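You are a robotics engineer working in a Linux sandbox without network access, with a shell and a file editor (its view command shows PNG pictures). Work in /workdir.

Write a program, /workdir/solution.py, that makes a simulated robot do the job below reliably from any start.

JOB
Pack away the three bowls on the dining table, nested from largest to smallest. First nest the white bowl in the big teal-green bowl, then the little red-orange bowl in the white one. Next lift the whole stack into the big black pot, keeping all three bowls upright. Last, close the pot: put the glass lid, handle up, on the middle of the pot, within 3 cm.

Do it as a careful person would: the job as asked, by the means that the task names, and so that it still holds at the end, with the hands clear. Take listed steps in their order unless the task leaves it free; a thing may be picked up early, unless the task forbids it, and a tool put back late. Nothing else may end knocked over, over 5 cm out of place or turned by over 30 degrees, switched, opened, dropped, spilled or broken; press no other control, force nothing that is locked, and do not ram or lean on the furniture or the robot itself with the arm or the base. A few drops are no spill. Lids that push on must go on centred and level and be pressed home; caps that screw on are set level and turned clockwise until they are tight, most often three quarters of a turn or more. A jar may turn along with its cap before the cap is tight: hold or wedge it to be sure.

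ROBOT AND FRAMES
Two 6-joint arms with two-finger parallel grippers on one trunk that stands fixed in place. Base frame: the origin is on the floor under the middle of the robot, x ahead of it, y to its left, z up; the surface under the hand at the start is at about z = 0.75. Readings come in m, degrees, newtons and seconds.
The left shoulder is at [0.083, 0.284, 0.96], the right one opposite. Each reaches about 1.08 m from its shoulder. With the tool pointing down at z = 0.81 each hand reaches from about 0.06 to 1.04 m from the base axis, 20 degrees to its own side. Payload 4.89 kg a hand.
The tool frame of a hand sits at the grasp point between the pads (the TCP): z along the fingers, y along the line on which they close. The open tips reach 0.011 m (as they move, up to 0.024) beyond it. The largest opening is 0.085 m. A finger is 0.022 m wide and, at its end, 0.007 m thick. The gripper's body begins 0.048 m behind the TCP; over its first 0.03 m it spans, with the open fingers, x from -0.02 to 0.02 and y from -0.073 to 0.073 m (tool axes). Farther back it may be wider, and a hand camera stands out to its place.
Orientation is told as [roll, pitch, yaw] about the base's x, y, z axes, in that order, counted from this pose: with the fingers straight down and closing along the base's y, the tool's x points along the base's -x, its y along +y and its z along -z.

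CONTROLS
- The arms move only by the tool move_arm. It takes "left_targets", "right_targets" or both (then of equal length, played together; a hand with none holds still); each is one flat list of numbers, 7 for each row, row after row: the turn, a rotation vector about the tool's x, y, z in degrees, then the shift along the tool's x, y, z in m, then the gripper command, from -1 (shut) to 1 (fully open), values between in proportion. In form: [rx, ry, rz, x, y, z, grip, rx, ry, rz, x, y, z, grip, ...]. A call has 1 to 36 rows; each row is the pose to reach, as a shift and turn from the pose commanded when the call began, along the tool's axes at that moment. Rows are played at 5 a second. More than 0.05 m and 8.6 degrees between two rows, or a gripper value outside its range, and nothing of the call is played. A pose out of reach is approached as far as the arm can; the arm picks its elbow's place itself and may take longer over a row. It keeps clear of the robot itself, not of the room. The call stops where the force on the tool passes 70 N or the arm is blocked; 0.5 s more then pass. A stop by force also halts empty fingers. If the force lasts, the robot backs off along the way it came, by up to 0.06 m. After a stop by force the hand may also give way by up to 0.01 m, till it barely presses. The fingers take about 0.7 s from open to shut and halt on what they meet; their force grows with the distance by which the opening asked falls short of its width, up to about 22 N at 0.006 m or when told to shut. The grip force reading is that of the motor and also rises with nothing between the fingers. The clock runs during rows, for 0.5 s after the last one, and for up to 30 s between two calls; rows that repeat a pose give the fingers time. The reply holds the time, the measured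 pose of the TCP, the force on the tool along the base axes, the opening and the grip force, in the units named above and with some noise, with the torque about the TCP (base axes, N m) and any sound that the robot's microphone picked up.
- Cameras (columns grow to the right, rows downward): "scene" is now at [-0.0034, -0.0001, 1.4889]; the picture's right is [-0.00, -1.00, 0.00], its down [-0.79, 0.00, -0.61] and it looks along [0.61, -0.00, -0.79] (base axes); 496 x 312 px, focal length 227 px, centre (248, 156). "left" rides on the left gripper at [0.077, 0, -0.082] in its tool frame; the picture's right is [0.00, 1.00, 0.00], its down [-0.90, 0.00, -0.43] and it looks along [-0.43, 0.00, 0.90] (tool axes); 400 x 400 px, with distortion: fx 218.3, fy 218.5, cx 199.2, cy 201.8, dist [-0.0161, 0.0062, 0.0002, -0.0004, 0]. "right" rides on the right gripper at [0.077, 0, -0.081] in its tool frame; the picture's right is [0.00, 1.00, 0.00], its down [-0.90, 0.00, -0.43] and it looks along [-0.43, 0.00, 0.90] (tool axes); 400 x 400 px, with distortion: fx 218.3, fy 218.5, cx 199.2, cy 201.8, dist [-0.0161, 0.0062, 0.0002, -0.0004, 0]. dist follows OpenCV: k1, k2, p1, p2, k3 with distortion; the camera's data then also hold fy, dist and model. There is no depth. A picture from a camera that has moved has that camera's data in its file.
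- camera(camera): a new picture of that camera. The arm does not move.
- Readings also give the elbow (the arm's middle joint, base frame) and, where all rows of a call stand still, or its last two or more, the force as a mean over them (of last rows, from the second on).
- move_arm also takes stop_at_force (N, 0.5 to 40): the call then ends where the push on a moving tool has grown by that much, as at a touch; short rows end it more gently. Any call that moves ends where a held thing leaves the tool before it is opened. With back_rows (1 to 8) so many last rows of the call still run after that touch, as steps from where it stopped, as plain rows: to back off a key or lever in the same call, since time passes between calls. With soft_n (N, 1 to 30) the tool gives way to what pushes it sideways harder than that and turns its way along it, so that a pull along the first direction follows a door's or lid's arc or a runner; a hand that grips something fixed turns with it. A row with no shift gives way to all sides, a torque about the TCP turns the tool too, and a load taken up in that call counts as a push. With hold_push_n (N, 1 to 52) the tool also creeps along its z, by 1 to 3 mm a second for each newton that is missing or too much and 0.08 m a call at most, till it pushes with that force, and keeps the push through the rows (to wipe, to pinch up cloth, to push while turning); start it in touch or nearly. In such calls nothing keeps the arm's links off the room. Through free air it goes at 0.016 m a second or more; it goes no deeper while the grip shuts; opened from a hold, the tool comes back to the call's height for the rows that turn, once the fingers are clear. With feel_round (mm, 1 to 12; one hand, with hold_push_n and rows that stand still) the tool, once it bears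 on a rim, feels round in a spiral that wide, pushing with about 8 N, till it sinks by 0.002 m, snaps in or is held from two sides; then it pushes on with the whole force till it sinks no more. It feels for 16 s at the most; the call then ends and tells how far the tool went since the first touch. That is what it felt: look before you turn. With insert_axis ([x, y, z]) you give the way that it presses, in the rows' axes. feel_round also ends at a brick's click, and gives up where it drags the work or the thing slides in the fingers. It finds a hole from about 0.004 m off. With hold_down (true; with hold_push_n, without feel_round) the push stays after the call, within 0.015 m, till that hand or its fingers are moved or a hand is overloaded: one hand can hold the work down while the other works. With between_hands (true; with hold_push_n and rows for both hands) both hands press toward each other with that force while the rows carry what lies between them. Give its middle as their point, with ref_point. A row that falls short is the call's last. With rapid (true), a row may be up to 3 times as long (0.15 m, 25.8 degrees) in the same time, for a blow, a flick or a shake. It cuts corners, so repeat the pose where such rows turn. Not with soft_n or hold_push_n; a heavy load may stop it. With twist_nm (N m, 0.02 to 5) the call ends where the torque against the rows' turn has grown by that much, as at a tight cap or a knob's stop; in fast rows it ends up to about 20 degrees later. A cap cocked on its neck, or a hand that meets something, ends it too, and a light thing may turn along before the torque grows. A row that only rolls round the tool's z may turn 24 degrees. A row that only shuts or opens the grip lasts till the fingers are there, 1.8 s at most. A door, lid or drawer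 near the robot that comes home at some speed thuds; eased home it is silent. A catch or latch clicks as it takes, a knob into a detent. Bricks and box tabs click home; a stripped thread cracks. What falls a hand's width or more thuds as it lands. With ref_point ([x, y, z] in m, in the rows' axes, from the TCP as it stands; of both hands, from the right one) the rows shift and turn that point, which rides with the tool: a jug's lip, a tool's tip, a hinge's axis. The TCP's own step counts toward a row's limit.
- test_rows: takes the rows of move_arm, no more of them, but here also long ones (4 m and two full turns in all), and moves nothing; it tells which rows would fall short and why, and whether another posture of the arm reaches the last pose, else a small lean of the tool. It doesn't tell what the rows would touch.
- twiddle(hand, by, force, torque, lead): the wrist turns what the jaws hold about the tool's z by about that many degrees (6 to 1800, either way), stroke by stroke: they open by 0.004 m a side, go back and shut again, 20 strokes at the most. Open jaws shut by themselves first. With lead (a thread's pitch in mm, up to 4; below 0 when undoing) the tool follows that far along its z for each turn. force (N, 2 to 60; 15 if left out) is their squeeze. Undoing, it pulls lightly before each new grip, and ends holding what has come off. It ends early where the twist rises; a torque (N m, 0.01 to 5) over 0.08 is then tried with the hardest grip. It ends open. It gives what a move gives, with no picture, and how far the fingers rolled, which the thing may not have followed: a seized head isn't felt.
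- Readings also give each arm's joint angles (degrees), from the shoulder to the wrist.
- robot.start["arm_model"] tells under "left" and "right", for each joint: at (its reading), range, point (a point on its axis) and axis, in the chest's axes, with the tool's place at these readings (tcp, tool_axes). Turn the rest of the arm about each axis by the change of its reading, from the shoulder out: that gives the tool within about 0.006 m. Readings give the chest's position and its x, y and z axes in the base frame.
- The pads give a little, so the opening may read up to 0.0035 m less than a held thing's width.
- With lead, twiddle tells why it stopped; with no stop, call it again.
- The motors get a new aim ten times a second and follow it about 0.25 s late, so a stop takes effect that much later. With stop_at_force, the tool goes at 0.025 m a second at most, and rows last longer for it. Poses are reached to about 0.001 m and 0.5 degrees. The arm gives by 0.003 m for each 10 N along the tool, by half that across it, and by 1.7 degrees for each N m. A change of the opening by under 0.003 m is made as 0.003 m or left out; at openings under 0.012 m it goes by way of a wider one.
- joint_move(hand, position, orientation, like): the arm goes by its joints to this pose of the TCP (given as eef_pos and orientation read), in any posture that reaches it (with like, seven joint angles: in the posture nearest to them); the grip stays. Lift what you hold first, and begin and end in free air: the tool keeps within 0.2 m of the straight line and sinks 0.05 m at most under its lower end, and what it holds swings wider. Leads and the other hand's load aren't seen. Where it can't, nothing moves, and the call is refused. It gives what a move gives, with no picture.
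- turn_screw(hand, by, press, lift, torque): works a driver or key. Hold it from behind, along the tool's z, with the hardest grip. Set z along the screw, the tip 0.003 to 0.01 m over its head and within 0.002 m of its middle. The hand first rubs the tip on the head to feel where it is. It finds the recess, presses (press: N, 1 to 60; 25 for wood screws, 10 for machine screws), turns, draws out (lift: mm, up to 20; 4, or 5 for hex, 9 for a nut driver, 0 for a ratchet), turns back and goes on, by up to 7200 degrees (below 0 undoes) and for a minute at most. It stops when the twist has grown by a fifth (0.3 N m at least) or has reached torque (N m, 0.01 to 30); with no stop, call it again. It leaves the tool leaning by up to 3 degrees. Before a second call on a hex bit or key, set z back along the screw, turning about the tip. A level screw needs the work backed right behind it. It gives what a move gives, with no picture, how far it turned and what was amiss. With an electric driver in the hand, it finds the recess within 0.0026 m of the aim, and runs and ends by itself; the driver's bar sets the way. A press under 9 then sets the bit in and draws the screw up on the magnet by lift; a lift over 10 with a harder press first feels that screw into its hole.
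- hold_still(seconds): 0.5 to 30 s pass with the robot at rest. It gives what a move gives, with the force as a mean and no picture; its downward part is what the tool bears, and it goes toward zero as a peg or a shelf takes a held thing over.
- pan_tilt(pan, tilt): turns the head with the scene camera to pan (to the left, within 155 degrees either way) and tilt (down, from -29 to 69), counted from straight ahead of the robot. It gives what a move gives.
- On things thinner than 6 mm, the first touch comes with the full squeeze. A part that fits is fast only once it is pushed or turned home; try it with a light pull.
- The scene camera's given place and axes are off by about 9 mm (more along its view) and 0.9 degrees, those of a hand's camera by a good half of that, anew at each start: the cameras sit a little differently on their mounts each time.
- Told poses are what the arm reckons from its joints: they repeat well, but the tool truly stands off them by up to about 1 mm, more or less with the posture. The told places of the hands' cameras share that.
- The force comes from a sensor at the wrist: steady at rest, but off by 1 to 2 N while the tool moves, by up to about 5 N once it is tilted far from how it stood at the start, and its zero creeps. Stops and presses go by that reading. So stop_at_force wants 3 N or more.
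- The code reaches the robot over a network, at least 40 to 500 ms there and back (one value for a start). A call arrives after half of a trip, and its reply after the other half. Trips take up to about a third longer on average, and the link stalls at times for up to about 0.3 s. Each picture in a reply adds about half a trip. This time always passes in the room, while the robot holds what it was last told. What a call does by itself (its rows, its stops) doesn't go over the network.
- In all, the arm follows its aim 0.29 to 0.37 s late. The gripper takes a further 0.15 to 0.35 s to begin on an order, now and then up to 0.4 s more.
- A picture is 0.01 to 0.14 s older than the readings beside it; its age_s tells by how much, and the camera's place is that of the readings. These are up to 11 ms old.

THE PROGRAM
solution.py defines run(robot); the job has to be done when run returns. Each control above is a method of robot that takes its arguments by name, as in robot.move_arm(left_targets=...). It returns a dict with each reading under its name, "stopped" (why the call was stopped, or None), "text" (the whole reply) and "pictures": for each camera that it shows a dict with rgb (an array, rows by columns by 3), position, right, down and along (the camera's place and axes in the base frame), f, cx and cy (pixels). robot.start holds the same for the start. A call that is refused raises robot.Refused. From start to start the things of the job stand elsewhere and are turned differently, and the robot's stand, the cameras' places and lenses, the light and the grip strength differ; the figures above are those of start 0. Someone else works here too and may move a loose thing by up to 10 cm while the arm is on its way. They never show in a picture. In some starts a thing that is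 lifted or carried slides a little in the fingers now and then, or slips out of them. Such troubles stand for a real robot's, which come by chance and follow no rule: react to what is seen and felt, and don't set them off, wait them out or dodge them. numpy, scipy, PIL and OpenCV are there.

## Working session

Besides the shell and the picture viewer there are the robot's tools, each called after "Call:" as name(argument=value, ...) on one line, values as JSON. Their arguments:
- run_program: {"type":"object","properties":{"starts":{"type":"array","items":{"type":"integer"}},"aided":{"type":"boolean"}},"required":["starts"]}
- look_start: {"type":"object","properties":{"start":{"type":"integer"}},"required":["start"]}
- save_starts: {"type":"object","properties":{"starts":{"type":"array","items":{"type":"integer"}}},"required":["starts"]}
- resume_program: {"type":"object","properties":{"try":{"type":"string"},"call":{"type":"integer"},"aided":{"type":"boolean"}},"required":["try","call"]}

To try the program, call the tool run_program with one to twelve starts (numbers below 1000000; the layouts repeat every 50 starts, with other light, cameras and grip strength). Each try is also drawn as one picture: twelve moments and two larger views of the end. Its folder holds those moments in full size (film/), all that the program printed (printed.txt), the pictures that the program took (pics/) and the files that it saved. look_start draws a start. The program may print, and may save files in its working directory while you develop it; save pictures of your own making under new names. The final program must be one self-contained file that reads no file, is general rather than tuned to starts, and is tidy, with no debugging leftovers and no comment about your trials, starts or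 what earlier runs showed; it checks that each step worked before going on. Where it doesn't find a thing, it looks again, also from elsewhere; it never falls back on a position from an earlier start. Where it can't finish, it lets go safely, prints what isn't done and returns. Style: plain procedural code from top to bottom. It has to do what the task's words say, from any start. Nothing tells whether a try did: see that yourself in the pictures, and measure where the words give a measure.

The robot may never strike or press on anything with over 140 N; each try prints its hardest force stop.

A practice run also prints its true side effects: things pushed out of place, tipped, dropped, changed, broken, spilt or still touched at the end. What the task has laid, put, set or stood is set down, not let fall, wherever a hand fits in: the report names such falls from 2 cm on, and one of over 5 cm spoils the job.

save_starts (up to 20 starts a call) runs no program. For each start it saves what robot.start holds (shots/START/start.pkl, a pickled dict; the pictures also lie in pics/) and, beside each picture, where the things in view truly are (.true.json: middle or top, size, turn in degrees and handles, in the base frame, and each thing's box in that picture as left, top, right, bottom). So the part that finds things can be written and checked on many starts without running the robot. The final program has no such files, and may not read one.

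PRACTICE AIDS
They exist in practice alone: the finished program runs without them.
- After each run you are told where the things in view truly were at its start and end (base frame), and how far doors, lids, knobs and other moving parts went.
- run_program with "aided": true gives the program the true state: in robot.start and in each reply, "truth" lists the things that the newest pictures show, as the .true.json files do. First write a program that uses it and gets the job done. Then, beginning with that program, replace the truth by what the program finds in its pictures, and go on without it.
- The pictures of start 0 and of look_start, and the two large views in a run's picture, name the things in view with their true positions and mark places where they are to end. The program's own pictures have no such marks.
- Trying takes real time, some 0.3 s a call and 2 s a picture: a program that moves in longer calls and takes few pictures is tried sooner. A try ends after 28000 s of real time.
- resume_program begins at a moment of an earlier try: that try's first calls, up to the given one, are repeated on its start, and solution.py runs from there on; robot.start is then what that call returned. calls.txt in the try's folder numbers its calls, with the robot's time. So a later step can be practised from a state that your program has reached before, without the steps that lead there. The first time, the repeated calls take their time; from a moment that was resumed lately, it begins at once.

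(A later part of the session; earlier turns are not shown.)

Call:
run_program(starts=[14,15,16,17,18,19,50,51,52,53,54,55], aided=true)

```text
start 14: the program ran to its end; ended at 265 s after 167 calls; force stops 0; side effects: none; picture: runs/012_start14/film.png
truly, at the start (base frame, m): soup bowl middle [0.534, 0.139, 0.783], turned 81.0 degrees; snack bowl middle [0.463, -0.126, 0.796], turned 176.0 degrees; salsa bowl middle [0.66, 0.32, 0.772], turned 90.0 degrees; pot lid middle [0.736, -0.303, 0.783], turned -82.0 degrees; stock pot middle [0.77, 0.03, 0.816], turned 90.0 degrees; domino middle [0.614, 0.359, 0.754], turned 160.0 degrees; domino middle [0.632, 0.411, 0.754], turned 137.0 degrees; domino middle [0.62, 0.461, 0.754], turned -176.0 degrees; domino middle [0.694, 0.41, 0.754], turned 152.0 degrees; domino middle [0.677, 0.46, 0.754], turned -118.0 degrees; domino middle [0.742, 0.443, 0.754], turned 164.0 degrees; domino box middle [0.48, 0.55, 0.775], turned 94.0 degrees; domino middle [0.585, 0.547, 0.754], turned -26.0 degrees; domino middle [0.784, 0.412, 0.754], turned -129.0 degrees; domino middle [0.809, 0.354, 0.754], turned 158.0 degrees; domino middle [0.671, 0.531, 0.754], turned 157.0 degrees
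truly, at the end (base frame, m): soup bowl middle [0.773, 0.037, 0.794], turned 73.0 degrees; snack bowl middle [0.772, 0.031, 0.8], turned 172.0 degrees; salsa bowl middle [0.771, 0.037, 0.79], turned 88.0 degrees; stock pot top [0.77, 0.031, 0.755], turned 90.0 degrees; pot lid middle [0.77, 0.032, 0.916], turned -147.0 degrees; stock pot middle [0.77, 0.031, 0.816], turned 90.0 degrees; domino box middle [0.48, 0.55, 0.775], turned 94.0 degrees; domino middle [0.585, 0.547, 0.754], turned -26.0 degrees; domino middle [0.603, 0.591, 0.754], turned -84.0 degrees; domino middle [0.62, 0.461, 0.754], turned -176.0 degrees; domino middle [0.632, 0.411, 0.754], turned 137.0 degrees; domino middle [0.65, 0.594, 0.754], turned 123.0 degrees; domino middle [0.671, 0.531, 0.754], turned 157.0 degrees; domino middle [0.614, 0.359, 0.754], turned 160.0 degrees; domino middle [0.677, 0.46, 0.754], turned -118.0 degrees; domino middle [0.583, 0.733, 0.754], turned -53.0 degrees
truly, parts that move: remote cooler key slides from 0 (shut) to 2 (open) mm: -0 at the start, -0 to -0 on the way, -0 at the end; remote warmer key slides from 0 (shut) to 2 (open) mm: -0 at the start, -0 to -0 on the way, -0 at the end; remote power key slides from 0 (shut) to 2 (open) mm: -0 at the start, -0 to -0 on the way, -0 at the end
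Done: the bowls are nested in the closed pot.
clock 264.8 |

start 15: the program ran to its end; ended at 286 s after 171 calls; force stops 0; side effects: none; picture: runs/012_start15/film.png
truly, at the start (base frame, m): soup bowl middle [0.479, 0.251, 0.783], turned -172.0 degrees; snack bowl middle [0.448, -0.101, 0.796], turned 13.0 degrees; salsa bowl middle [0.66, 0.27, 0.772], turned 90.0 degrees; stock pot top [0.756, -0.067, 0.755], turned 83.0 degrees; pot lid middle [0.616, -0.409, 0.783], turned -90.0 degrees; stock pot middle [0.756, -0.067, 0.816], turned 83.0 degrees; domino middle [0.614, 0.309, 0.754], turned 160.0 degrees; domino middle [0.632, 0.361, 0.754], turned 137.0 degrees; domino middle [0.694, 0.36, 0.754], turned 152.0 degrees; domino middle [0.62, 0.411, 0.754], turned -176.0 degrees; domino middle [0.677, 0.41, 0.754], turned -118.0 degrees; domino middle [0.742, 0.393, 0.754], turned 164.0 degrees; domino middle [0.809, 0.304, 0.754], turned 158.0 degrees; domino middle [0.784, 0.362, 0.754], turned -129.0 degrees; domino middle [0.671, 0.481, 0.754], turned 157.0 degrees; domino middle [0.585, 0.497, 0.754], turned -26.0 degrees
truly, at the end (base frame, m): soup bowl middle [0.753, -0.072, 0.794], turned -164.0 degrees; snack bowl middle [0.755, -0.066, 0.8], turned 15.0 degrees; salsa bowl middle [0.751, -0.072, 0.79], turned 90.0 degrees; pot lid middle [0.755, -0.067, 0.916], turned -153.0 degrees; stock pot middle [0.756, -0.067, 0.816], turned 83.0 degrees; domino box middle [0.48, 0.5, 0.775], turned 94.0 degrees; domino middle [0.585, 0.497, 0.754], turned -26.0 degrees; domino middle [0.603, 0.541, 0.754], turned -84.0 degrees; domino middle [0.65, 0.544, 0.754], turned 123.0 degrees; domino middle [0.62, 0.411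, 0.754], turned -176.0 degrees; domino middle [0.583, 0.683, 0.754], turned -53.0 degrees; domino middle [0.671, 0.481, 0.754], turned 157.0 degrees; domino middle [0.634, 0.672, 0.754], turned -86.0 degrees; domino middle [0.632, 0.361, 0.754], turned 137.0 degrees; domino middle [0.677, 0.41, 0.754], turned -118.0 degrees; domino middle [0.613, 0.311, 0.754], turned 161.0 degrees
truly, parts that move: remote cooler key slides from 0 (shut) to 2 (open) mm: -0 at the start, -0 to -0 on the way, -0 at the end; remote warmer key slides from 0 (shut) to 2 (open) mm: -0 at the start, -0 to -0 on the way, -0 at the end; remote power key slides from 0 (shut) to 2 (open) mm: -0 at the start, -0 to -0 on the way, -0 at the end
Done: the bowls are nested in the closed pot.
clock 285.6 | t228 close>set_on_pot>lift>carry: row 5 (right hand): the held thing left z1.10/0.84

start 16: the program ran to its end; ended at 279 s after 158 calls; force stops 0; side effects: none; picture: runs/012_start16/film.png
truly, at the start (base frame, m): soup bowl middle [0.409, 0.263, 0.783], turned 15.0 degrees; snack bowl middle [0.426, -0.013, 0.796], turned -179.0 degrees; salsa bowl middle [0.61, 0.32, 0.772], turned 90.0 degrees; stock pot top [0.72, 0.03, 0.755], turned 90.0 degrees; pot lid middle [0.52, -0.28, 0.783], turned 90.0 degrees; stock pot middle [0.72, 0.03, 0.816], turned 90.0 degrees; domino middle [0.564, 0.359, 0.754], turned 160.0 degrees; domino middle [0.582, 0.411, 0.754], turned 137.0 degrees; domino middle [0.644, 0.41, 0.754], turned 152.0 degrees; domino middle [0.57, 0.461, 0.754], turned -176.0 degrees; domino middle [0.627, 0.46, 0.754], turned -118.0 degrees; domino middle [0.759, 0.354, 0.754], turned 158.0 degrees; domino middle [0.692, 0.443, 0.754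], turned 164.0 degrees; domino middle [0.734, 0.412, 0.754], turned -129.0 degrees
truly, at the end (base frame, m): soup bowl middle [0.724, 0.033, 0.794], turned 17.0 degrees; snack bowl middle [0.722, 0.038, 0.8], turned -177.0 degrees; salsa bowl middle [0.724, 0.032, 0.79], turned 91.0 degrees; pot lid middle [0.72, 0.026, 0.916], turned 34.0 degrees; stock pot middle [0.72, 0.03, 0.816], turned 90.0 degrees; domino box middle [0.43, 0.55, 0.775], turned 94.0 degrees; domino middle [0.535, 0.547, 0.754], turned -26.0 degrees; domino middle [0.553, 0.591, 0.754], turned -84.0 degrees; domino middle [0.57, 0.461, 0.754], turned -176.0 degrees; domino middle [0.6, 0.594, 0.754], turned 123.0 degrees; domino middle [0.582, 0.411, 0.754], turned 137.0 degrees; domino middle [0.621, 0.531, 0.754], turned 157.0 degrees; domino middle [0.627, 0.46, 0.754], turned -118.0 degrees; domino middle [0.564, 0.359, 0.754], turned 160.0 degrees; domino middle [0.644, 0.41, 0.754], turned 152.0 degrees; domino middle [0.533, 0.733, 0.754], turned -53.0 degrees
truly, parts that move: remote cooler key slides from 0 (shut) to 2 (open) mm: -0 at the start, -0 to -0 on the way, -0 at the end; remote warmer key slides from 0 (shut) to 2 (open) mm: -0 at the start, -0 to -0 on the way, -0 at the end; remote power key slides from 0 (shut) to 2 (open) mm: -0 at the start, -0 to -0 on the way, -0 at the end
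Done: the bowls are nested in the closed pot.
clock 279.1 |

start 17: the program ran to its end; ended at 372 s after 216 calls; force stops 0; side effects: none; picture: runs/012_start17/film.png
truly, at the start (base frame, m): soup bowl middle [0.352, 0.354, 0.783], turned -171.0 degrees; snack bowl middle [0.367, -0.024, 0.796], turned 179.0 degrees; salsa bowl middle [0.56, 0.32, 0.772], turned 90.0 degrees; stock pot top [0.664, 0.066, 0.755], turned 97.0 degrees; pot lid middle [0.389, -0.308, 0.783], turned -2.0 degrees; stock pot middle [0.664, 0.066, 0.816], turned 97.0 degrees; domino middle [0.514, 0.359, 0.754], turned 160.0 degrees; domino middle [0.532, 0.411, 0.754], turned 137.0 degrees; domino middle [0.594, 0.41, 0.754], turned 152.0 degrees; domino middle [0.52, 0.461, 0.754], turned -176.0 degrees; domino middle [0.577, 0.46, 0.754], turned -118.0 degrees; domino middle [0.642, 0.443, 0.754], turned 164.0 degrees; domino middle [0.684, 0.412, 0.754], turned -129.0 degrees; domino middle [0.709, 0.354, 0.754], turned 158.0 degrees; domino middle [0.571, 0.531, 0.754], turned 157.0 degrees; domino middle [0.634, 0.528, 0.754], turned 126.0 degrees
truly, at the end (base frame, m): soup bowl middle [0.674, 0.063, 0.794], turned -161.0 degrees; snack bowl middle [0.666, 0.063, 0.8], turned 170.0 degrees; salsa bowl middle [0.676, 0.074, 0.79], turned 105.0 degrees; pot lid middle [0.666, 0.063, 0.916], turned 38.0 degrees; stock pot middle [0.664, 0.066, 0.816], turned 97.0 degrees; domino box middle [0.38, 0.55, 0.775], turned 94.0 degrees; domino middle [0.485, 0.547, 0.754], turned -26.0 degrees; domino middle [0.503, 0.591, 0.754], turned -84.0 degrees; domino middle [0.52, 0.461, 0.754], turned -176.0 degrees; domino middle [0.571, 0.531, 0.754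], turned 157.0 degrees; domino middle [0.55, 0.594, 0.754], turned 123.0 degrees; domino middle [0.532, 0.411, 0.754], turned 137.0 degrees; domino middle [0.577, 0.46, 0.754], turned -118.0 degrees; domino middle [0.513, 0.359, 0.754], turned 159.0 degrees; domino middle [0.594, 0.41, 0.754], turned 152.0 degrees; domino middle [0.634, 0.528, 0.754], turned 126.0 degrees
truly, parts that move: remote cooler key slides from 0 (shut) to 2 (open) mm: -0 at the start, -0 to -0 on the way, -0 at the end; remote warmer key slides from 0 (shut) to 2 (open) mm: -0 at the start, -0 to -0 on the way, -0 at the end
Done: the bowls are nested in the closed pot.
clock 372.1 | t134 MOVED red 0.097 | t134 none:red@take | t222 stow>set_in_pot>lift>carry: row 6 (left hand): the held thing left  z0.97/0.97

start 18: the program ran to its end; ended at 241 s after 157 calls; force stops 0; side effects: none; picture: runs/012_start18/film.png
truly, at the start (base frame, m): soup bowl middle [0.407, 0.329, 0.783], turned -121.0 degrees; snack bowl middle [0.465, 0.04, 0.796], turned 84.0 degrees; salsa bowl middle [0.61, 0.32, 0.772], turned 90.0 degrees; stock pot top [0.72, 0.03, 0.755], turned 90.0 degrees; pot lid middle [0.529, -0.327, 0.783], turned 75.0 degrees; stock pot middle [0.72, 0.03, 0.816], turned 90.0 degrees; domino middle [0.564, 0.359, 0.754], turned 160.0 degrees; domino middle [0.582, 0.411, 0.754], turned 137.0 degrees; domino middle [0.57, 0.461, 0.754], turned -176.0 degrees; domino middle [0.644, 0.41, 0.754], turned 152.0 degrees; domino middle [0.627, 0.46, 0.754], turned -118.0 degrees; domino box middle [0.43, 0.55, 0.775], turned 94.0 degrees; domino middle [0.535, 0.547, 0.754], turned -26.0 degrees; domino middle [0.692, 0.443, 0.754], turned 164.0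 degrees; domino middle [0.621, 0.531, 0.754], turned 157.0 degrees
truly, at the end (base frame, m): soup bowl middle [0.719, 0.036, 0.794], turned -122.0 degrees; snack bowl middle [0.719, 0.03, 0.8], turned 82.0 degrees; salsa bowl middle [0.72, 0.034, 0.79], turned 86.0 degrees; stock pot top [0.72, 0.03, 0.755], turned 90.0 degrees; pot lid middle [0.721, 0.03, 0.916], turned 34.0 degrees; stock pot middle [0.72, 0.03, 0.816], turned 90.0 degrees; domino box middle [0.43, 0.55, 0.775], turned 94.0 degrees; domino middle [0.535, 0.547, 0.754], turned -26.0 degrees; domino middle [0.553, 0.591, 0.754], turned -84.0 degrees; domino middle [0.57, 0.461, 0.754], turned -176.0 degrees; domino middle [0.6, 0.594, 0.754], turned 123.0 degrees; domino middle [0.582, 0.411, 0.754], turned 137.0 degrees; domino middle [0.621, 0.531, 0.754], turned 157.0 degrees; domino middle [0.627, 0.46, 0.754], turned -118.0 degrees; domino middle [0.561, 0.364, 0.754], turned 161.0 degrees; domino middle [0.644, 0.41, 0.754], turned 152.0 degrees
truly, parts that move: remote cooler key slides from 0 (shut) to 2 (open) mm: -0 at the start, -0 to -0 on the way, -0 at the end; remote warmer key slides from 0 (shut) to 2 (open) mm: -0 at the start, -0 to -0 on the way, -0 at the end; remote power key slides from 0 (shut) to 2 (open) mm: -0 at the start, -0 to -0 on the way, -0 at the end
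Done: the bowls are nested in the closed pot.
clock 240.8 |

start 19: the program ran to its end; ended at 403 s after 209 calls; force stops 0; side effects: none; picture: runs/012_start19/film.png
truly, at the start (base frame, m): soup bowl middle [0.436, 0.34, 0.783], turned 126.0 degrees; snack bowl middle [0.485, 0.034, 0.796], turned -105.0 degrees; salsa bowl middle [0.66, 0.37, 0.772], turned 90.0 degrees; stock pot top [0.77, 0.08, 0.755], turned 90.0 degrees; pot lid middle [0.562, -0.265, 0.783], turned -96.0 degrees; stock pot middle [0.77, 0.08, 0.816], turned 90.0 degrees; domino middle [0.614, 0.409, 0.754], turned 160.0 degrees; domino middle [0.631, 0.462, 0.754], turned 137.0 degrees; domino middle [0.62, 0.512, 0.754], turned -176.0 degrees; domino middle [0.693, 0.46, 0.754], turned 152.0 degrees; domino middle [0.677, 0.51, 0.754], turned -118.0 degrees; domino box middle [0.48, 0.6, 0.775], turned 94.0 degrees; domino middle [0.585, 0.597, 0.754], turned -26.0 degrees; domino middle [0.671, 0.581, 0.754], turned 157.0 degrees; domino middle [0.742, 0.494, 0.754], turned 164.0 degrees; domino middle [0.603, 0.641, 0.754], turned -84.0 degrees
truly, at the end (base frame, m): soup bowl middle [0.772, 0.077, 0.794], turned 133.0 degrees; snack bowl middle [0.771, 0.078, 0.8], turned -105.0 degrees; salsa bowl middle [0.773, 0.076, 0.79], turned 88.0 degrees; pot lid middle [0.769, 0.08, 0.916], turned -145.0 degrees; stock pot middle [0.77, 0.08, 0.816], turned 90.0 degrees; domino box middle [0.48, 0.6, 0.775], turned 94.0 degrees; domino middle [0.585, 0.597, 0.754], turned -26.0 degrees; domino middle [0.62, 0.512, 0.754], turned -176.0 degrees; domino middle [0.631, 0.462, 0.754], turned 137.0 degrees; domino middle [0.603, 0.641, 0.754], turned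 -84.0 degrees; domino middle [0.614, 0.41, 0.754], turned 160.0 degrees; domino middle [0.677, 0.51, 0.754], turned -118.0 degrees; domino middle [0.671, 0.581, 0.754], turned 157.0 degrees; domino middle [0.65, 0.644, 0.754], turned 123.0 degrees; domino middle [0.693, 0.46, 0.754], turned 152.0 degrees
truly, parts that move: remote cooler key slides from 0 (shut) to 2 (open) mm: -0 at the start, -0 to -0 on the way, -0 at the end; remote warmer key slides from 0 (shut) to 2 (open) mm: -0 at the start, -0 to -0 on the way, -0 at the end; remote power key slides from 0 (shut) to 2 (open) mm: -0 at the start, -0 to -0 on the way, -0 at the end
Done: the bowls are nested in the closed pot.
clock 402.4 | t132 MOVED red 0.075

start 50: the program ran to its end; ended at 331 s after 165 calls; force stops 0; side effects: none; picture: runs/012_start50/film.png
truly, at the start (base frame, m): soup bowl middle [0.38, 0.333, 0.783], turned -136.0 degrees; snack bowl middle [0.414, 0.056, 0.796], turned 8.0 degrees; salsa bowl middle [0.61, 0.37, 0.772], turned 90.0 degrees; stock pot top [0.72, 0.08, 0.755], turned 90.0 degrees; pot lid middle [0.564, -0.264, 0.783], turned 11.0 degrees; stock pot middle [0.72, 0.08, 0.816], turned 90.0 degrees; domino middle [0.564, 0.409, 0.754], turned 160.0 degrees; domino middle [0.582, 0.461, 0.754], turned 137.0 degrees; domino middle [0.57, 0.511, 0.754], turned -176.0 degrees; domino box middle [0.43, 0.6, 0.775], turned 94.0 degrees; domino middle [0.644, 0.46, 0.754], turned 152.0 degrees; domino middle [0.627, 0.51, 0.754], turned -118.0 degrees; domino middle [0.535, 0.597, 0.754], turned -26.0 degrees; domino middle [0.621, 0.581, 0.754], turned 157.0 degrees; domino middle [0.692, 0.493, 0.754], turned 164.0 degrees; domino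 middle [0.553, 0.641, 0.754], turned -84.0 degrees
truly, at the end (base frame, m): soup bowl middle [0.719, 0.078, 0.794], turned -133.0 degrees; snack bowl middle [0.72, 0.08, 0.8], turned 10.0 degrees; salsa bowl middle [0.72, 0.075, 0.79], turned 91.0 degrees; pot lid middle [0.718, 0.078, 0.916], turned 37.0 degrees; stock pot middle [0.72, 0.08, 0.816], turned 90.0 degrees; domino box middle [0.43, 0.6, 0.775], turned 94.0 degrees; domino middle [0.535, 0.597, 0.754], turned -26.0 degrees; domino middle [0.57, 0.511, 0.754], turned -176.0 degrees; domino middle [0.582, 0.461, 0.754], turned 137.0 degrees; domino middle [0.561, 0.413, 0.754], turned 160.0 degrees; domino middle [0.553, 0.641, 0.754], turned -84.0 degrees; domino middle [0.627, 0.51, 0.754], turned -118.0 degrees; domino middle [0.621, 0.581, 0.754], turned 157.0 degrees; domino middle [0.6, 0.644, 0.754], turned 123.0 degrees; domino middle [0.644, 0.46, 0.754], turned 152.0 degrees; domino middle [0.684, 0.578, 0.754], turned 126.0 degrees
truly, parts that move: remote cooler key slides from 0 (shut) to 2 (open) mm: -0 at the start, -0 to -0 on the way, -0 at the end; remote warmer key slides from 0 (shut) to 2 (open) mm: -0 at the start, -0 to -0 on the way, -0 at the end; remote power key slides from 0 (shut) to 2 (open) mm: -0 at the start, -0 to -0 on the way, -0 at the end
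Done: the bowls are nested in the closed pot.
clock 330.8 | t270 MOVED lid 0.057

start 51: the program ran to its end; ended at 263 s after 162 calls; force stops 0; side effects: none; picture: runs/012_start51/film.png
truly, at the start (base frame, m): soup bowl middle [0.443, 0.314, 0.783], turned 33.0 degrees; snack bowl middle [0.49, 0.0, 0.796], turned 90.0 degrees; salsa bowl middle [0.66, 0.32, 0.772], turned 90.0 degrees; pot lid middle [0.567, -0.308, 0.783], turned 99.0 degrees; stock pot middle [0.79, 0.053, 0.816], turned 92.0 degrees; domino middle [0.632, 0.411, 0.754], turned 137.0 degrees; domino middle [0.62, 0.461, 0.754], turned -176.0 degrees; domino middle [0.677, 0.46, 0.754], turned -118.0 degrees; domino middle [0.694, 0.41, 0.754], turned 152.0 degrees; domino middle [0.614, 0.359, 0.754], turned 160.0 degrees; domino middle [0.671, 0.531, 0.754], turned 157.0 degrees; domino middle [0.742, 0.443, 0.754], turned 164.0 degrees; domino middle [0.585, 0.547, 0.754], turned -26.0 degrees; domino middle [0.734, 0.528, 0.754], turned 126.0 degrees; domino middle [0.603, 0.591, 0.754], turned -84.0 degrees; domino box middle [0.48, 0.55, 0.775], turned 94.0 degrees
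truly, at the end (base frame, m): soup bowl middle [0.791, 0.055, 0.794], turned 35.0 degrees; snack bowl middle [0.79, 0.053, 0.8], turned 90.0 degrees; salsa bowl middle [0.791, 0.054, 0.79], turned 87.0 degrees; pot lid middle [0.788, 0.052, 0.916], turned 33.0 degrees; stock pot middle [0.79, 0.053, 0.816], turned 92.0 degrees; domino box middle [0.48, 0.55, 0.775], turned 94.0 degrees; domino middle [0.585, 0.547, 0.754], turned -26.0 degrees; domino middle [0.603, 0.591, 0.754], turned -84.0 degrees; domino middle [0.62, 0.461, 0.754], turned -176.0 degrees; domino middle [0.632, 0.411, 0.754], turned 137.0 degrees; domino middle [0.65, 0.594, 0.754], turned 123.0 degrees; domino middle [0.608, 0.367, 0.754], turned 161.0 degrees; domino middle [0.671, 0.531, 0.754], turned 157.0 degrees; domino middle [0.677, 0.46, 0.754], turned -118.0 degrees; domino middle [0.583, 0.733, 0.754], turned -53.0 degrees; domino middle [0.694, 0.41, 0.754], turned 152.0 degrees
truly, parts that move: remote cooler key slides from 0 (shut) to 2 (open) mm: -0 at the start, -0 to -0 on the way, -0 at the end; remote warmer key slides from 0 (shut) to 2 (open) mm: -0 at the start, -0 to -0 on the way, -0 at the end; remote power key slides from 0 (shut) to 2 (open) mm: -0 at the start, -0 to -0 on the way, -0 at the end
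Done: the bowls are nested in the closed pot.
clock 263.3 |

start 52: the program ran to its end; ended at 250 s after 163 calls; force stops 0; side effects: none; picture: runs/012_start52/film.png
truly, at the start (base frame, m): soup bowl middle [0.393, 0.293, 0.783], turned 64.0 degrees; snack bowl middle [0.411, 0.026, 0.796], turned 176.0 degrees; salsa bowl middle [0.61, 0.32, 0.772], turned 90.0 degrees; stock pot top [0.706, 0.045, 0.755], turned 85.0 degrees; pot lid middle [0.618, -0.33, 0.783], turned 17.0 degrees; stock pot middle [0.706, 0.045, 0.816], turned 85.0 degrees; domino middle [0.564, 0.359, 0.754], turned 160.0 degrees; domino middle [0.582, 0.411, 0.754], turned 137.0 degrees; domino middle [0.644, 0.41, 0.754], turned 152.0 degrees; domino middle [0.57, 0.461, 0.754], turned -176.0 degrees; domino middle [0.627, 0.46, 0.754], turned -118.0 degrees; domino middle [0.692, 0.443, 0.754], turned 164.0 degrees; domino middle [0.734, 0.412, 0.754], turned -129.0 degrees; domino middle [0.759, 0.354, 0.754], turned 158.0 degrees; domino middle [0.621, 0.531, 0.754], turned 157.0 degrees; domino middle [0.535, 0.547, 0.754], turned -26.0 degrees
truly, at the end (base frame, m): soup bowl middle [0.706, 0.044, 0.794], turned 67.0 degrees; snack bowl middle [0.704, 0.053, 0.8], turned 173.0 degrees; salsa bowl middle [0.704, 0.041, 0.79], turned 88.0 degrees; pot lid middle [0.706, 0.046, 0.916], turned 36.0 degrees; stock pot middle [0.706, 0.045, 0.816], turned 85.0 degrees; domino box middle [0.43, 0.55, 0.775], turned 94.0 degrees; domino middle [0.535, 0.547, 0.754], turned -26.0 degrees; domino middle [0.553, 0.591, 0.754], turned -84.0 degrees; domino middle [0.57, 0.461, 0.754], turned -176.0 degrees; domino middle [0.6, 0.594, 0.754], turned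 123.0 degrees; domino middle [0.582, 0.411, 0.754], turned 137.0 degrees; domino middle [0.621, 0.531, 0.754], turned 157.0 degrees; domino middle [0.627, 0.46, 0.754], turned -118.0 degrees; domino middle [0.564, 0.36, 0.754], turned 160.0 degrees; domino middle [0.644, 0.41, 0.754], turned 152.0 degrees; domino middle [0.533, 0.733, 0.754], turned -53.0 degrees
truly, parts that move: remote cooler key slides from 0 (shut) to 2 (open) mm: -0 at the start, -0 to -0 on the way, -0 at the end; remote warmer key slides from 0 (shut) to 2 (open) mm: -0 at the start, -0 to -0 on the way, -0 at the end; remote power key slides from 0 (shut) to 2 (open) mm: -0 at the start, -0 to -0 on the way, -0 at the end
Done: the bowls are nested in the closed pot.
clock 249.5 |

start 53: the program ran to its end; ended at 297 s after 181 calls; force stops 0; side effects: none; picture: runs/012_start53/film.png
truly, at the start (base frame, m): soup bowl middle [0.452, 0.214, 0.783], turned 50.0 degrees; snack bowl middle [0.463, -0.057, 0.796], turned -74.0 degrees; salsa bowl middle [0.66, 0.27, 0.772], turned 90.0 degrees; stock pot top [0.77, -0.02, 0.755], turned 90.0 degrees; pot lid middle [0.617, -0.376, 0.783], turned 70.0 degrees; stock pot middle [0.77, -0.02, 0.816], turned 90.0 degrees; domino middle [0.614, 0.309, 0.754], turned 160.0 degrees; domino middle [0.632, 0.361, 0.754], turned 137.0 degrees; domino middle [0.694, 0.36, 0.754], turned 152.0 degrees; domino middle [0.62, 0.411, 0.754], turned -176.0 degrees; domino middle [0.677, 0.41, 0.754], turned -118.0 degrees; domino middle [0.742, 0.393, 0.754], turned 164.0 degrees; domino middle [0.809, 0.304, 0.754], turned 158.0 degrees; domino middle [0.784, 0.362, 0.754], turned -129.0 degrees; domino box middle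 [0.48, 0.5, 0.775], turned 94.0 degrees
truly, at the end (base frame, m): soup bowl middle [0.772, -0.026, 0.794], turned 44.0 degrees; snack bowl middle [0.77, -0.023, 0.8], turned -75.0 degrees; salsa bowl middle [0.77, -0.025, 0.79], turned 91.0 degrees; pot lid middle [0.768, -0.021, 0.916], turned 30.0 degrees; stock pot middle [0.77, -0.02, 0.816], turned 90.0 degrees; domino box middle [0.48, 0.5, 0.775], turned 94.0 degrees; domino middle [0.585, 0.497, 0.754], turned -26.0 degrees; domino middle [0.603, 0.541, 0.754], turned -84.0 degrees; domino middle [0.65, 0.544, 0.754], turned 123.0 degrees; domino middle [0.62, 0.411, 0.754], turned -176.0 degrees; domino middle [0.583, 0.683, 0.754], turned -53.0 degrees; domino middle [0.671, 0.481, 0.754], turned 157.0 degrees; domino middle [0.634, 0.672, 0.754], turned -86.0 degrees; domino middle [0.632, 0.361, 0.754], turned 137.0 degrees; domino middle [0.677, 0.41, 0.754], turned -118.0 degrees; domino middle [0.614, 0.31, 0.754], turned 161.0 degrees
truly, parts that move: remote cooler key slides from 0 (shut) to 2 (open) mm: -0 at the start, -0 to -0 on the way, -0 at the end; remote warmer key slides from 0 (shut) to 2 (open) mm: -0 at the start, -0 to -0 on the way, -0 at the end
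Done: the bowls are nested in the closed pot.
clock 296.6 | t72 MOVED white 0.066 | t72 none:white@take

start 54: the program ran to its end; ended at 318 s after 178 calls; force stops 0; side effects: none; picture: runs/012_start54/film.png
truly, at the start (base frame, m): soup bowl middle [0.34, 0.384, 0.783], turned -32.0 degrees; snack bowl middle [0.372, 0.08, 0.796], turned 147.0 degrees; salsa bowl middle [0.56, 0.37, 0.772], turned 90.0 degrees; stock pot top [0.67, 0.08, 0.755], turned 90.0 degrees; pot lid middle [0.404, -0.275, 0.783], turned -90.0 degrees; stock pot middle [0.67, 0.08, 0.816], turned 90.0 degrees; domino middle [0.514, 0.409, 0.754], turned 160.0 degrees; domino middle [0.531, 0.462, 0.754], turned 137.0 degrees; domino middle [0.52, 0.512, 0.754], turned -176.0 degrees; domino middle [0.593, 0.46, 0.754], turned 152.0 degrees
truly, at the end (base frame, m): soup bowl middle [0.666, 0.081, 0.794], turned -33.0 degrees; snack bowl middle [0.666, 0.081, 0.8], turned 144.0 degrees; salsa bowl middle [0.665, 0.082, 0.79], turned 90.0 degrees; stock pot top [0.67, 0.08, 0.755], turned 90.0 degrees; pot lid middle [0.669, 0.079, 0.916], turned -141.0 degrees; stock pot middle [0.67, 0.08, 0.816], turned 90.0 degrees; domino box middle [0.38, 0.6, 0.775], turned 94.0 degrees; domino middle [0.52, 0.512, 0.754], turned -176.0 degrees; domino middle [0.485, 0.597, 0.754], turned -26.0 degrees; domino middle [0.531, 0.462, 0.754], turned 137.0 degrees; domino middle [0.577, 0.51, 0.754], turned -118.0 degrees; domino middle [0.514, 0.409, 0.754], turned 160.0 degrees; domino middle [0.503, 0.641, 0.754], turned -84.0 degrees; domino middle [0.571, 0.581, 0.754], turned 157.0 degrees; domino middle [0.593, 0.46, 0.754], turned 152.0 degrees; domino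 middle [0.55, 0.644, 0.754], turned 123.0 degrees
truly, parts that move: remote cooler key slides from 0 (shut) to 2 (open) mm: -0 at the start, -0 to -0 on the way, -0 at the end; remote warmer key slides from 0 (shut) to 2 (open) mm: -0 at the start, -0 to -0 on the way, -0 at the end; remote power key slides from 0 (shut) to 2 (open) mm: -0 at the start, -0 to -0 on the way, -0 at the end
Done: the bowls are nested in the closed pot.
clock 318.2 | t74 MOVED white 0.052

start 55: the program ran to its end; ended at 314 s after 190 calls; force stops 0; side effects: none; picture: runs/012_start55/film.png
truly, at the start (base frame, m): soup bowl middle [0.485, 0.3, 0.783], turned -1.0 degrees; snack bowl middle [0.441, 0.064, 0.796], turned -169.0 degrees; salsa bowl middle [0.66, 0.37, 0.772], turned 90.0 degrees; stock pot top [0.77, 0.08, 0.755], turned 90.0 degrees; pot lid middle [0.719, -0.276, 0.783], turned 110.0 degrees; stock pot middle [0.77, 0.08, 0.816], turned 90.0 degrees; domino middle [0.614, 0.409, 0.754], turned 160.0 degrees; domino middle [0.632, 0.461, 0.754], turned 137.0 degrees; domino middle [0.694, 0.46, 0.754], turned 152.0 degrees; domino middle [0.62, 0.511, 0.754], turned -176.0 degrees; domino middle [0.677, 0.51, 0.754], turned -118.0 degrees; domino middle [0.742, 0.493, 0.754], turned 164.0 degrees; domino middle [0.784, 0.462, 0.754], turned -129.0 degrees; domino middle [0.809, 0.404, 0.754], turned 158.0 degrees; domino middle [0.671, 0.581, 0.754], turned 157.0 degrees; domino middle [0.585, 0.597, 0.754], turned -26.0 degrees
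truly, at the end (base frame, m): soup bowl middle [0.78, 0.093, 0.794], turned 13.0 degrees; snack bowl middle [0.774, 0.083, 0.8], turned -165.0 degrees; salsa bowl middle [0.773, 0.09, 0.79], turned 37.0 degrees; stock pot top [0.77, 0.08, 0.755], turned 90.0 degrees; pot lid middle [0.769, 0.08, 0.916], turned 35.0 degrees; stock pot middle [0.77, 0.08, 0.816], turned 90.0 degrees; domino box middle [0.48, 0.6, 0.775], turned 94.0 degrees; domino middle [0.585, 0.597, 0.754], turned -26.0 degrees; domino middle [0.62, 0.511, 0.754], turned -176.0 degrees; domino middle [0.632, 0.461, 0.754], turned 137.0 degrees; domino middle [0.61, 0.415, 0.754], turned 161.0 degrees; domino middle [0.603, 0.641, 0.754], turned -84.0 degrees; domino middle [0.677, 0.51, 0.754], turned -118.0 degrees; domino middle [0.671, 0.581, 0.754], turned 157.0 degrees; domino middle [0.65, 0.644, 0.754], turned 123.0 degrees; domino middle [0.694, 0.46, 0.754], turned 152.0 degrees
truly, parts that move: remote cooler key slides from 0 (shut) to 2 (open) mm: -0 at the start, -0 to -0 on the way, -0 at the end; remote warmer key slides from 0 (shut) to 2 (open) mm: -0 at the start, -0 to -0 on the way, -0 at the end; remote power key slides from 0 (shut) to 2 (open) mm: -0 at the start, -0 to -0 on the way, -0 at the end
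Done: the bowls are nested in the closed pot.
clock 313.7 | t178 stow>set_in_pot>line_up>carry: row 6 (left hand): the held thing left  z1.00/1.00
```

```bash
cd /workdir; grep -n "t=17[5-9]\|t=18\|t=19\|t=20\|t=21\|TRUE" runs/012_start55/log.txt | awk -F: '$1>150 && $1<200' | cut -c1-215 | head -40; echo; grep -n "t=1[2-9][0-9]" runs/012_start19/log.txt | cut -c1-130 | head -24
```

```text
151:      TRUE red [0.445, 0.062, 0.808] yaw 77.0 tilt 0 [0.786, 0.83]
155:#115 t=175.6 stow>set_in_pot>lift>carry left p=[0.4398, 0.1631, 1.0006] o=[-0.8, 0.5, -0.9] F=[-4.6, -2.0, -5.3] T=[-0.35, 0.08, -0.52] w=0.0075 
156:#115 t=175.6 stow>set_in_pot>lift>carry right p=[0.4429, -0.0325, 1.0022] o=[0.4, 0.0, -0.8] F=[4.4, 2.4, -5.1] T=[0.37, -0.13, -0.51] w=0.0081 
157:#117 t=177.7 stow>set_in_pot>line_up>carry left p=[0.5598, 0.1699, 1.0027] o=[-0.3, 0.1, -0.3] F=[0.1, 0.0, 0.1] T=[0.01, 0.0, 0.01] w=0.0 STOP stopped in row 6 (left hand): the held thing left the tool; the com
158:#117 t=177.7 stow>set_in_pot>line_up>carry right p=[0.5605, -0.0276, 1.0035] o=[-0.4, 0.1, 0.0] F=[-0.2, -0.2, -0.6] T=[0.03, -0.04, -0.02] w=0.0 STOP stopped in row 6 (left hand): the held thing left the tool; 
159:#118 t=179.1 stow>put_back>let_go>grip left p=[0.5595, 0.1698, 1.003] o=[-0.3, 0.0, -0.3] F=[0.0, -0.1, 0.1] T=[0.02, 0.01, 0.0] w=0.02 
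160:#118 t=179.1 stow>put_back>let_go>grip right p=[0.5603, -0.0277, 1.0036] o=[-0.4, 0.0, 0.0] F=[-0.2, -0.1, -0.6] T=[0.02, -0.05, -0.02] w=0.02 
161:#119 t=180.8 stow>put_back>let_go left p=[0.5596, 0.1697, 1.0629] o=[-0.3, 0.1, -0.3] F=[-0.1, 0.0, 0.0] T=[0.0, -0.02, 0.0] w=0.02 
162:#119 t=180.8 stow>put_back>let_go right p=[0.5602, -0.0279, 1.0634] o=[-0.4, 0.0, 0.0] F=[0.1, -0.9, -0.8] T=[0.12, 0.01, -0.02] w=0.02 
163:#120 t=182.0 stow>stack_in_pot>find>park>travel right p=[0.5602, -0.0279, 1.0998] o=[-0.4, 0.0, 0.0] F=[-0.2, -0.3, -0.7] T=[0.05, -0.02, -0.02] w=0.02 
164:#121 t=185.5 stow>stack_in_pot>find>park>travel right p=[0.4502, -0.5193, 1.1001] o=[0.1, 0.1, 0.1] F=[0.1, 0.6, 0.1] T=[-0.1, 0.01, -0.02] w=0.02 
165:#122 t=187.7 stow>stack_in_pot>find>travel left p=[0.7646, 0.0842, 1.0698] o=[0.0, 0.0, -25.5] F=[0.3, -0.1, 0.7] T=[0.01, 0.05, -0.01] w=0.0853 
166:      TRUE white [0.557, -0.179, 0.789] yaw 10.0 tilt 0 [0.757, 0.822]
167:      TRUE teal [0.549, -0.193, 0.795] yaw -171.0 tilt 0 [0.75, 0.841]
168:      TRUE red [0.551, -0.182, 0.785] yaw 34.0 tilt 0 [0.764, 0.807]
171:#124 t=190.5 stow>stack_in_pot>nested>find>travel left p=[0.5592, 0.0709, 1.0002] o=[-0.2, 0.1, -34.9] F=[0.2, 0.0, 0.1] T=[0.01, 0.02, 0.0] w=0.0853 
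174:#126 t=192.7 stow>stack_in_pot>nested>find>likely_places>park>travel left p=[0.5591, 0.0713, 1.1] o=[-0.2, 0.1, -34.9] F=[0.4, -0.2, 0.1] T=[0.02, 0.05, -0.01] w=0.0853 
175:#127 t=196.0 stow>stack_in_pot>nested>find>likely_places>park>travel left p=[0.4503, 0.5191, 1.1003] o=[0.2, -0.2, 0.0] F=[0.2, 0.0, 0.3] T=[0.0, 0.04, 0.0] w=0.0853 
178:#130 t=202.7 stow>stack_in_pot>nested>find>travel left p=[0.5501, -0.1875, 1.002] o=[-0.2, 0.0, -51.2] F=[-0.1, 0.5, 0.0] T=[-0.07, -0.01, 0.0] w=0.0853 
183:#133 t=206.4 stow>take>travel left p=[0.5497, -0.0931, 0.9306] o=[-0.2, 0.1, 0.1] F=[0.2, -0.5, 0.2] T=[0.05, 0.04, 0.0] w=0.0281 
184:#133 t=206.4 stow>take>travel right p=[0.55, -0.2908, 0.9301] o=[0.0, 0.2, 0.1] F=[-0.5, -0.6, -0.8] T=[0.07, -0.09, -0.01] w=0.0281 
185:#134 t=208.7 stow>take>travel left p=[0.549, -0.0933, 0.9062] o=[-0.1, 0.1, 0.0] F=[-0.2, 0.1, 0.4] T=[-0.02, -0.04, 0.01] w=0.0276 
186:#134 t=208.7 stow>take>travel right p=[0.5487, -0.2908, 0.9069] o=[0.1, -0.3, 0.1] F=[0.7, 0.1, -0.2] T=[-0.03, 0.1, -0.01] w=0.0281 
190:#137 t=213.6 stow>take left p=[0.5495, -0.0942, 0.8459] o=[0.4, -0.4, 0.0] F=[0.0, -0.4, 0.8] T=[0.06, 0.03, 0.02] w=0.0276 
191:#137 t=213.6 stow>take right p=[0.549, -0.2913, 0.8451] o=[0.1, -0.2, -0.4] F=[-0.2, -0.6, -1.1] T=[0.09, -0.03, -0.01] w=0.0281 
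195:#140 t=215.8 stow>take>grip left p=[0.5482, -0.0954, 0.8465] o=[-0.4, -0.3, -0.8] F=[-1.8, -2.9, 1.6] T=[-0.36, 0.0, -0.43] w=0.0091 
196:#140 t=215.8 stow>take>grip right p=[0.5504, -0.2905, 0.8451] o=[0.7, 0.2, -1.1] F=[5.3, 3.9, -0.9] T=[0.31, 0.09, -0.43] w=0.0096 
197:#141 t=217.6 stow>set_in_pot>lift>carry left p=[0.5468, -0.0952, 0.8676] o=[-0.4, -0.3, -0.8] F=[-4.6, -2.5, -5.4] T=[-0.42, -0.08, -0.49] w=0.0091 
198:#141 t=217.6 stow>set_in_pot>lift>carry right p=[0.5505, -0.2903, 0.8683] o=[0.8, 0.4, -1.1] F=[5.0, 2.6, -5.1] T=[0.41, 0.14, -0.46] w=0.0088 
199:      TRUE white [0.556, -0.18, 0.812] yaw 11.0 tilt 1 [0.778, 0.845]

89:#75 t=126.7 nest>take>travel left p=[0.6593, 0.4347, 0.9303] o=[-14.5, 0.0, -0.2] F=[0.7, 0.1, -0.9] T=[-0.08, 0.11, -0.03] w=0
90:#76 t=131.5 nest>take>travel left p=[0.6597, 0.4354, 0.859] o=[-15.0, -0.1, 0.3] F=[0.3, 0.4, -0.7] T=[-0.11, 0.06, 0.0] w=0.02
94:#78 t=134.4 nest>put_back>let_go left p=[0.6592, 0.4497, 0.9173] o=[-15.0, -0.1, 0.3] F=[0.5, 0.2, -1.5] T=[-0.11, 0.07, -0.02]
95:#79 t=136.9 nest>nested>find>travel left p=[0.6591, 0.4498, 0.9995] o=[-14.9, -0.2, 0.4] F=[0.5, 0.4, -1.0] T=[-0.13, 0.09, -0.
96:#80 t=140.5 nest>nested>find>travel left p=[0.4829, 0.0355, 0.9995] o=[0.2, 0.0, -42.3] F=[0.4, 0.1, 0.3] T=[-0.03, 0.07, -0.01
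101:#82 t=145.0 nest>find>travel left p=[0.6506, 0.2972, 0.9287] o=[-0.1, 0.1, -11.8] F=[0.2, -0.5, -0.5] T=[0.09, 0.0, -0.02] w=0
104:#94 t=151.4 nest>take>travel left p=[0.6489, 0.3608, 0.9304] o=[-14.6, -0.1, 0.0] F=[0.3, 0.0, -0.9] T=[-0.05, 0.04, -0.01] w=
105:#95 t=156.5 nest>take>travel left p=[0.6492, 0.3605, 0.8587] o=[-15.0, -0.2, 0.0] F=[0.1, 0.3, -1.1] T=[-0.1, 0.03, -0.01] w=0
108:#97 t=161.6 nest>take left p=[0.649, 0.3454, 0.7988] o=[-14.5, -0.1, 0.0] F=[0.3, 0.1, -1.2] T=[-0.09, 0.07, -0.01] w=0.0284 
111:#99 t=164.0 nest>take>grip left p=[0.6491, 0.3447, 0.7999] o=[-15.1, -0.1, 0.1] F=[0.6, -1.0, 1.7] T=[-0.42, 0.07, 0.04] w=0.0
112:#100 t=166.1 nest>set_in_bowl>lift>carry left p=[0.6496, 0.3452, 0.8241] o=[-14.8, -0.2, 0.0] F=[0.5, 0.6, -2.2] T=[-0.09, 0.0
116:#102 t=169.4 nest>set_in_bowl>lift>carry left p=[0.6493, 0.3455, 0.9623] o=[-14.8, -0.2, 0.0] F=[0.2, 0.3, -2.5] T=[-0.07, 0.0
117:#103 t=170.8 nest>set_in_bowl>carry left p=[0.6492, 0.3452, 0.9625] o=[-9.7, -0.2, 0.0] F=[0.3, 0.0, -1.8] T=[0.06, 0.06, -0.0
118:#105 t=175.0 nest>set_in_bowl>line_up>carry left p=[0.4865, 0.0747, 0.9621] o=[-9.8, -0.2, 0.0] F=[0.5, 0.5, -2.4] T=[-0.07, 0
123:#107 t=184.0 nest>set_in_bowl>lower>carry left p=[0.4869, 0.0747, 0.8624] o=[-9.8, -0.2, 0.0] F=[0.3, 0.2, -2.0] T=[-0.02, 0.0
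124:#108 t=188.2 nest>set_in_bowl>lower>carry left p=[0.4872, 0.0746, 0.8214] o=[-10.0, -0.2, 0.0] F=[0.4, 0.7, -1.5] T=[-0.11, 0.
125:#109 t=189.8 nest>set_in_bowl>let_go>grip left p=[0.4872, 0.0746, 0.8212] o=[-10.1, -0.2, 0.0] F=[0.1, 0.6, -0.2] T=[-0.14, 0.
126:#110 t=191.9 nest>set_in_bowl>let_go left p=[0.4873, 0.0853, 0.8801] o=[-10.1, -0.2, 0.0] F=[-0.1, 0.1, -1.4] T=[-0.08, 0.02, 
127:#111 t=193.7 nest>nested>find>travel left p=[0.4874, 0.0851, 1.0004] o=[-9.8, 0.1, 0.0] F=[0.3, 0.4, -1.2] T=[-0.12, 0.04, -0.
128:#112 t=196.2 nest>nested>find>travel left p=[0.4849, 0.0341, 0.9998] o=[0.1, 0.0, -42.3] F=[0.6, -0.1, -0.5] T=[0.0, 0.09, -0.
134:#114 t=199.1 stow>stack_in_pot>find>travel left p=[0.4846, 0.0342, 1.0704] o=[0.0, -0.1, -42.2] F=[0.4, -0.3, -0.6] T=[0.02, 0
```

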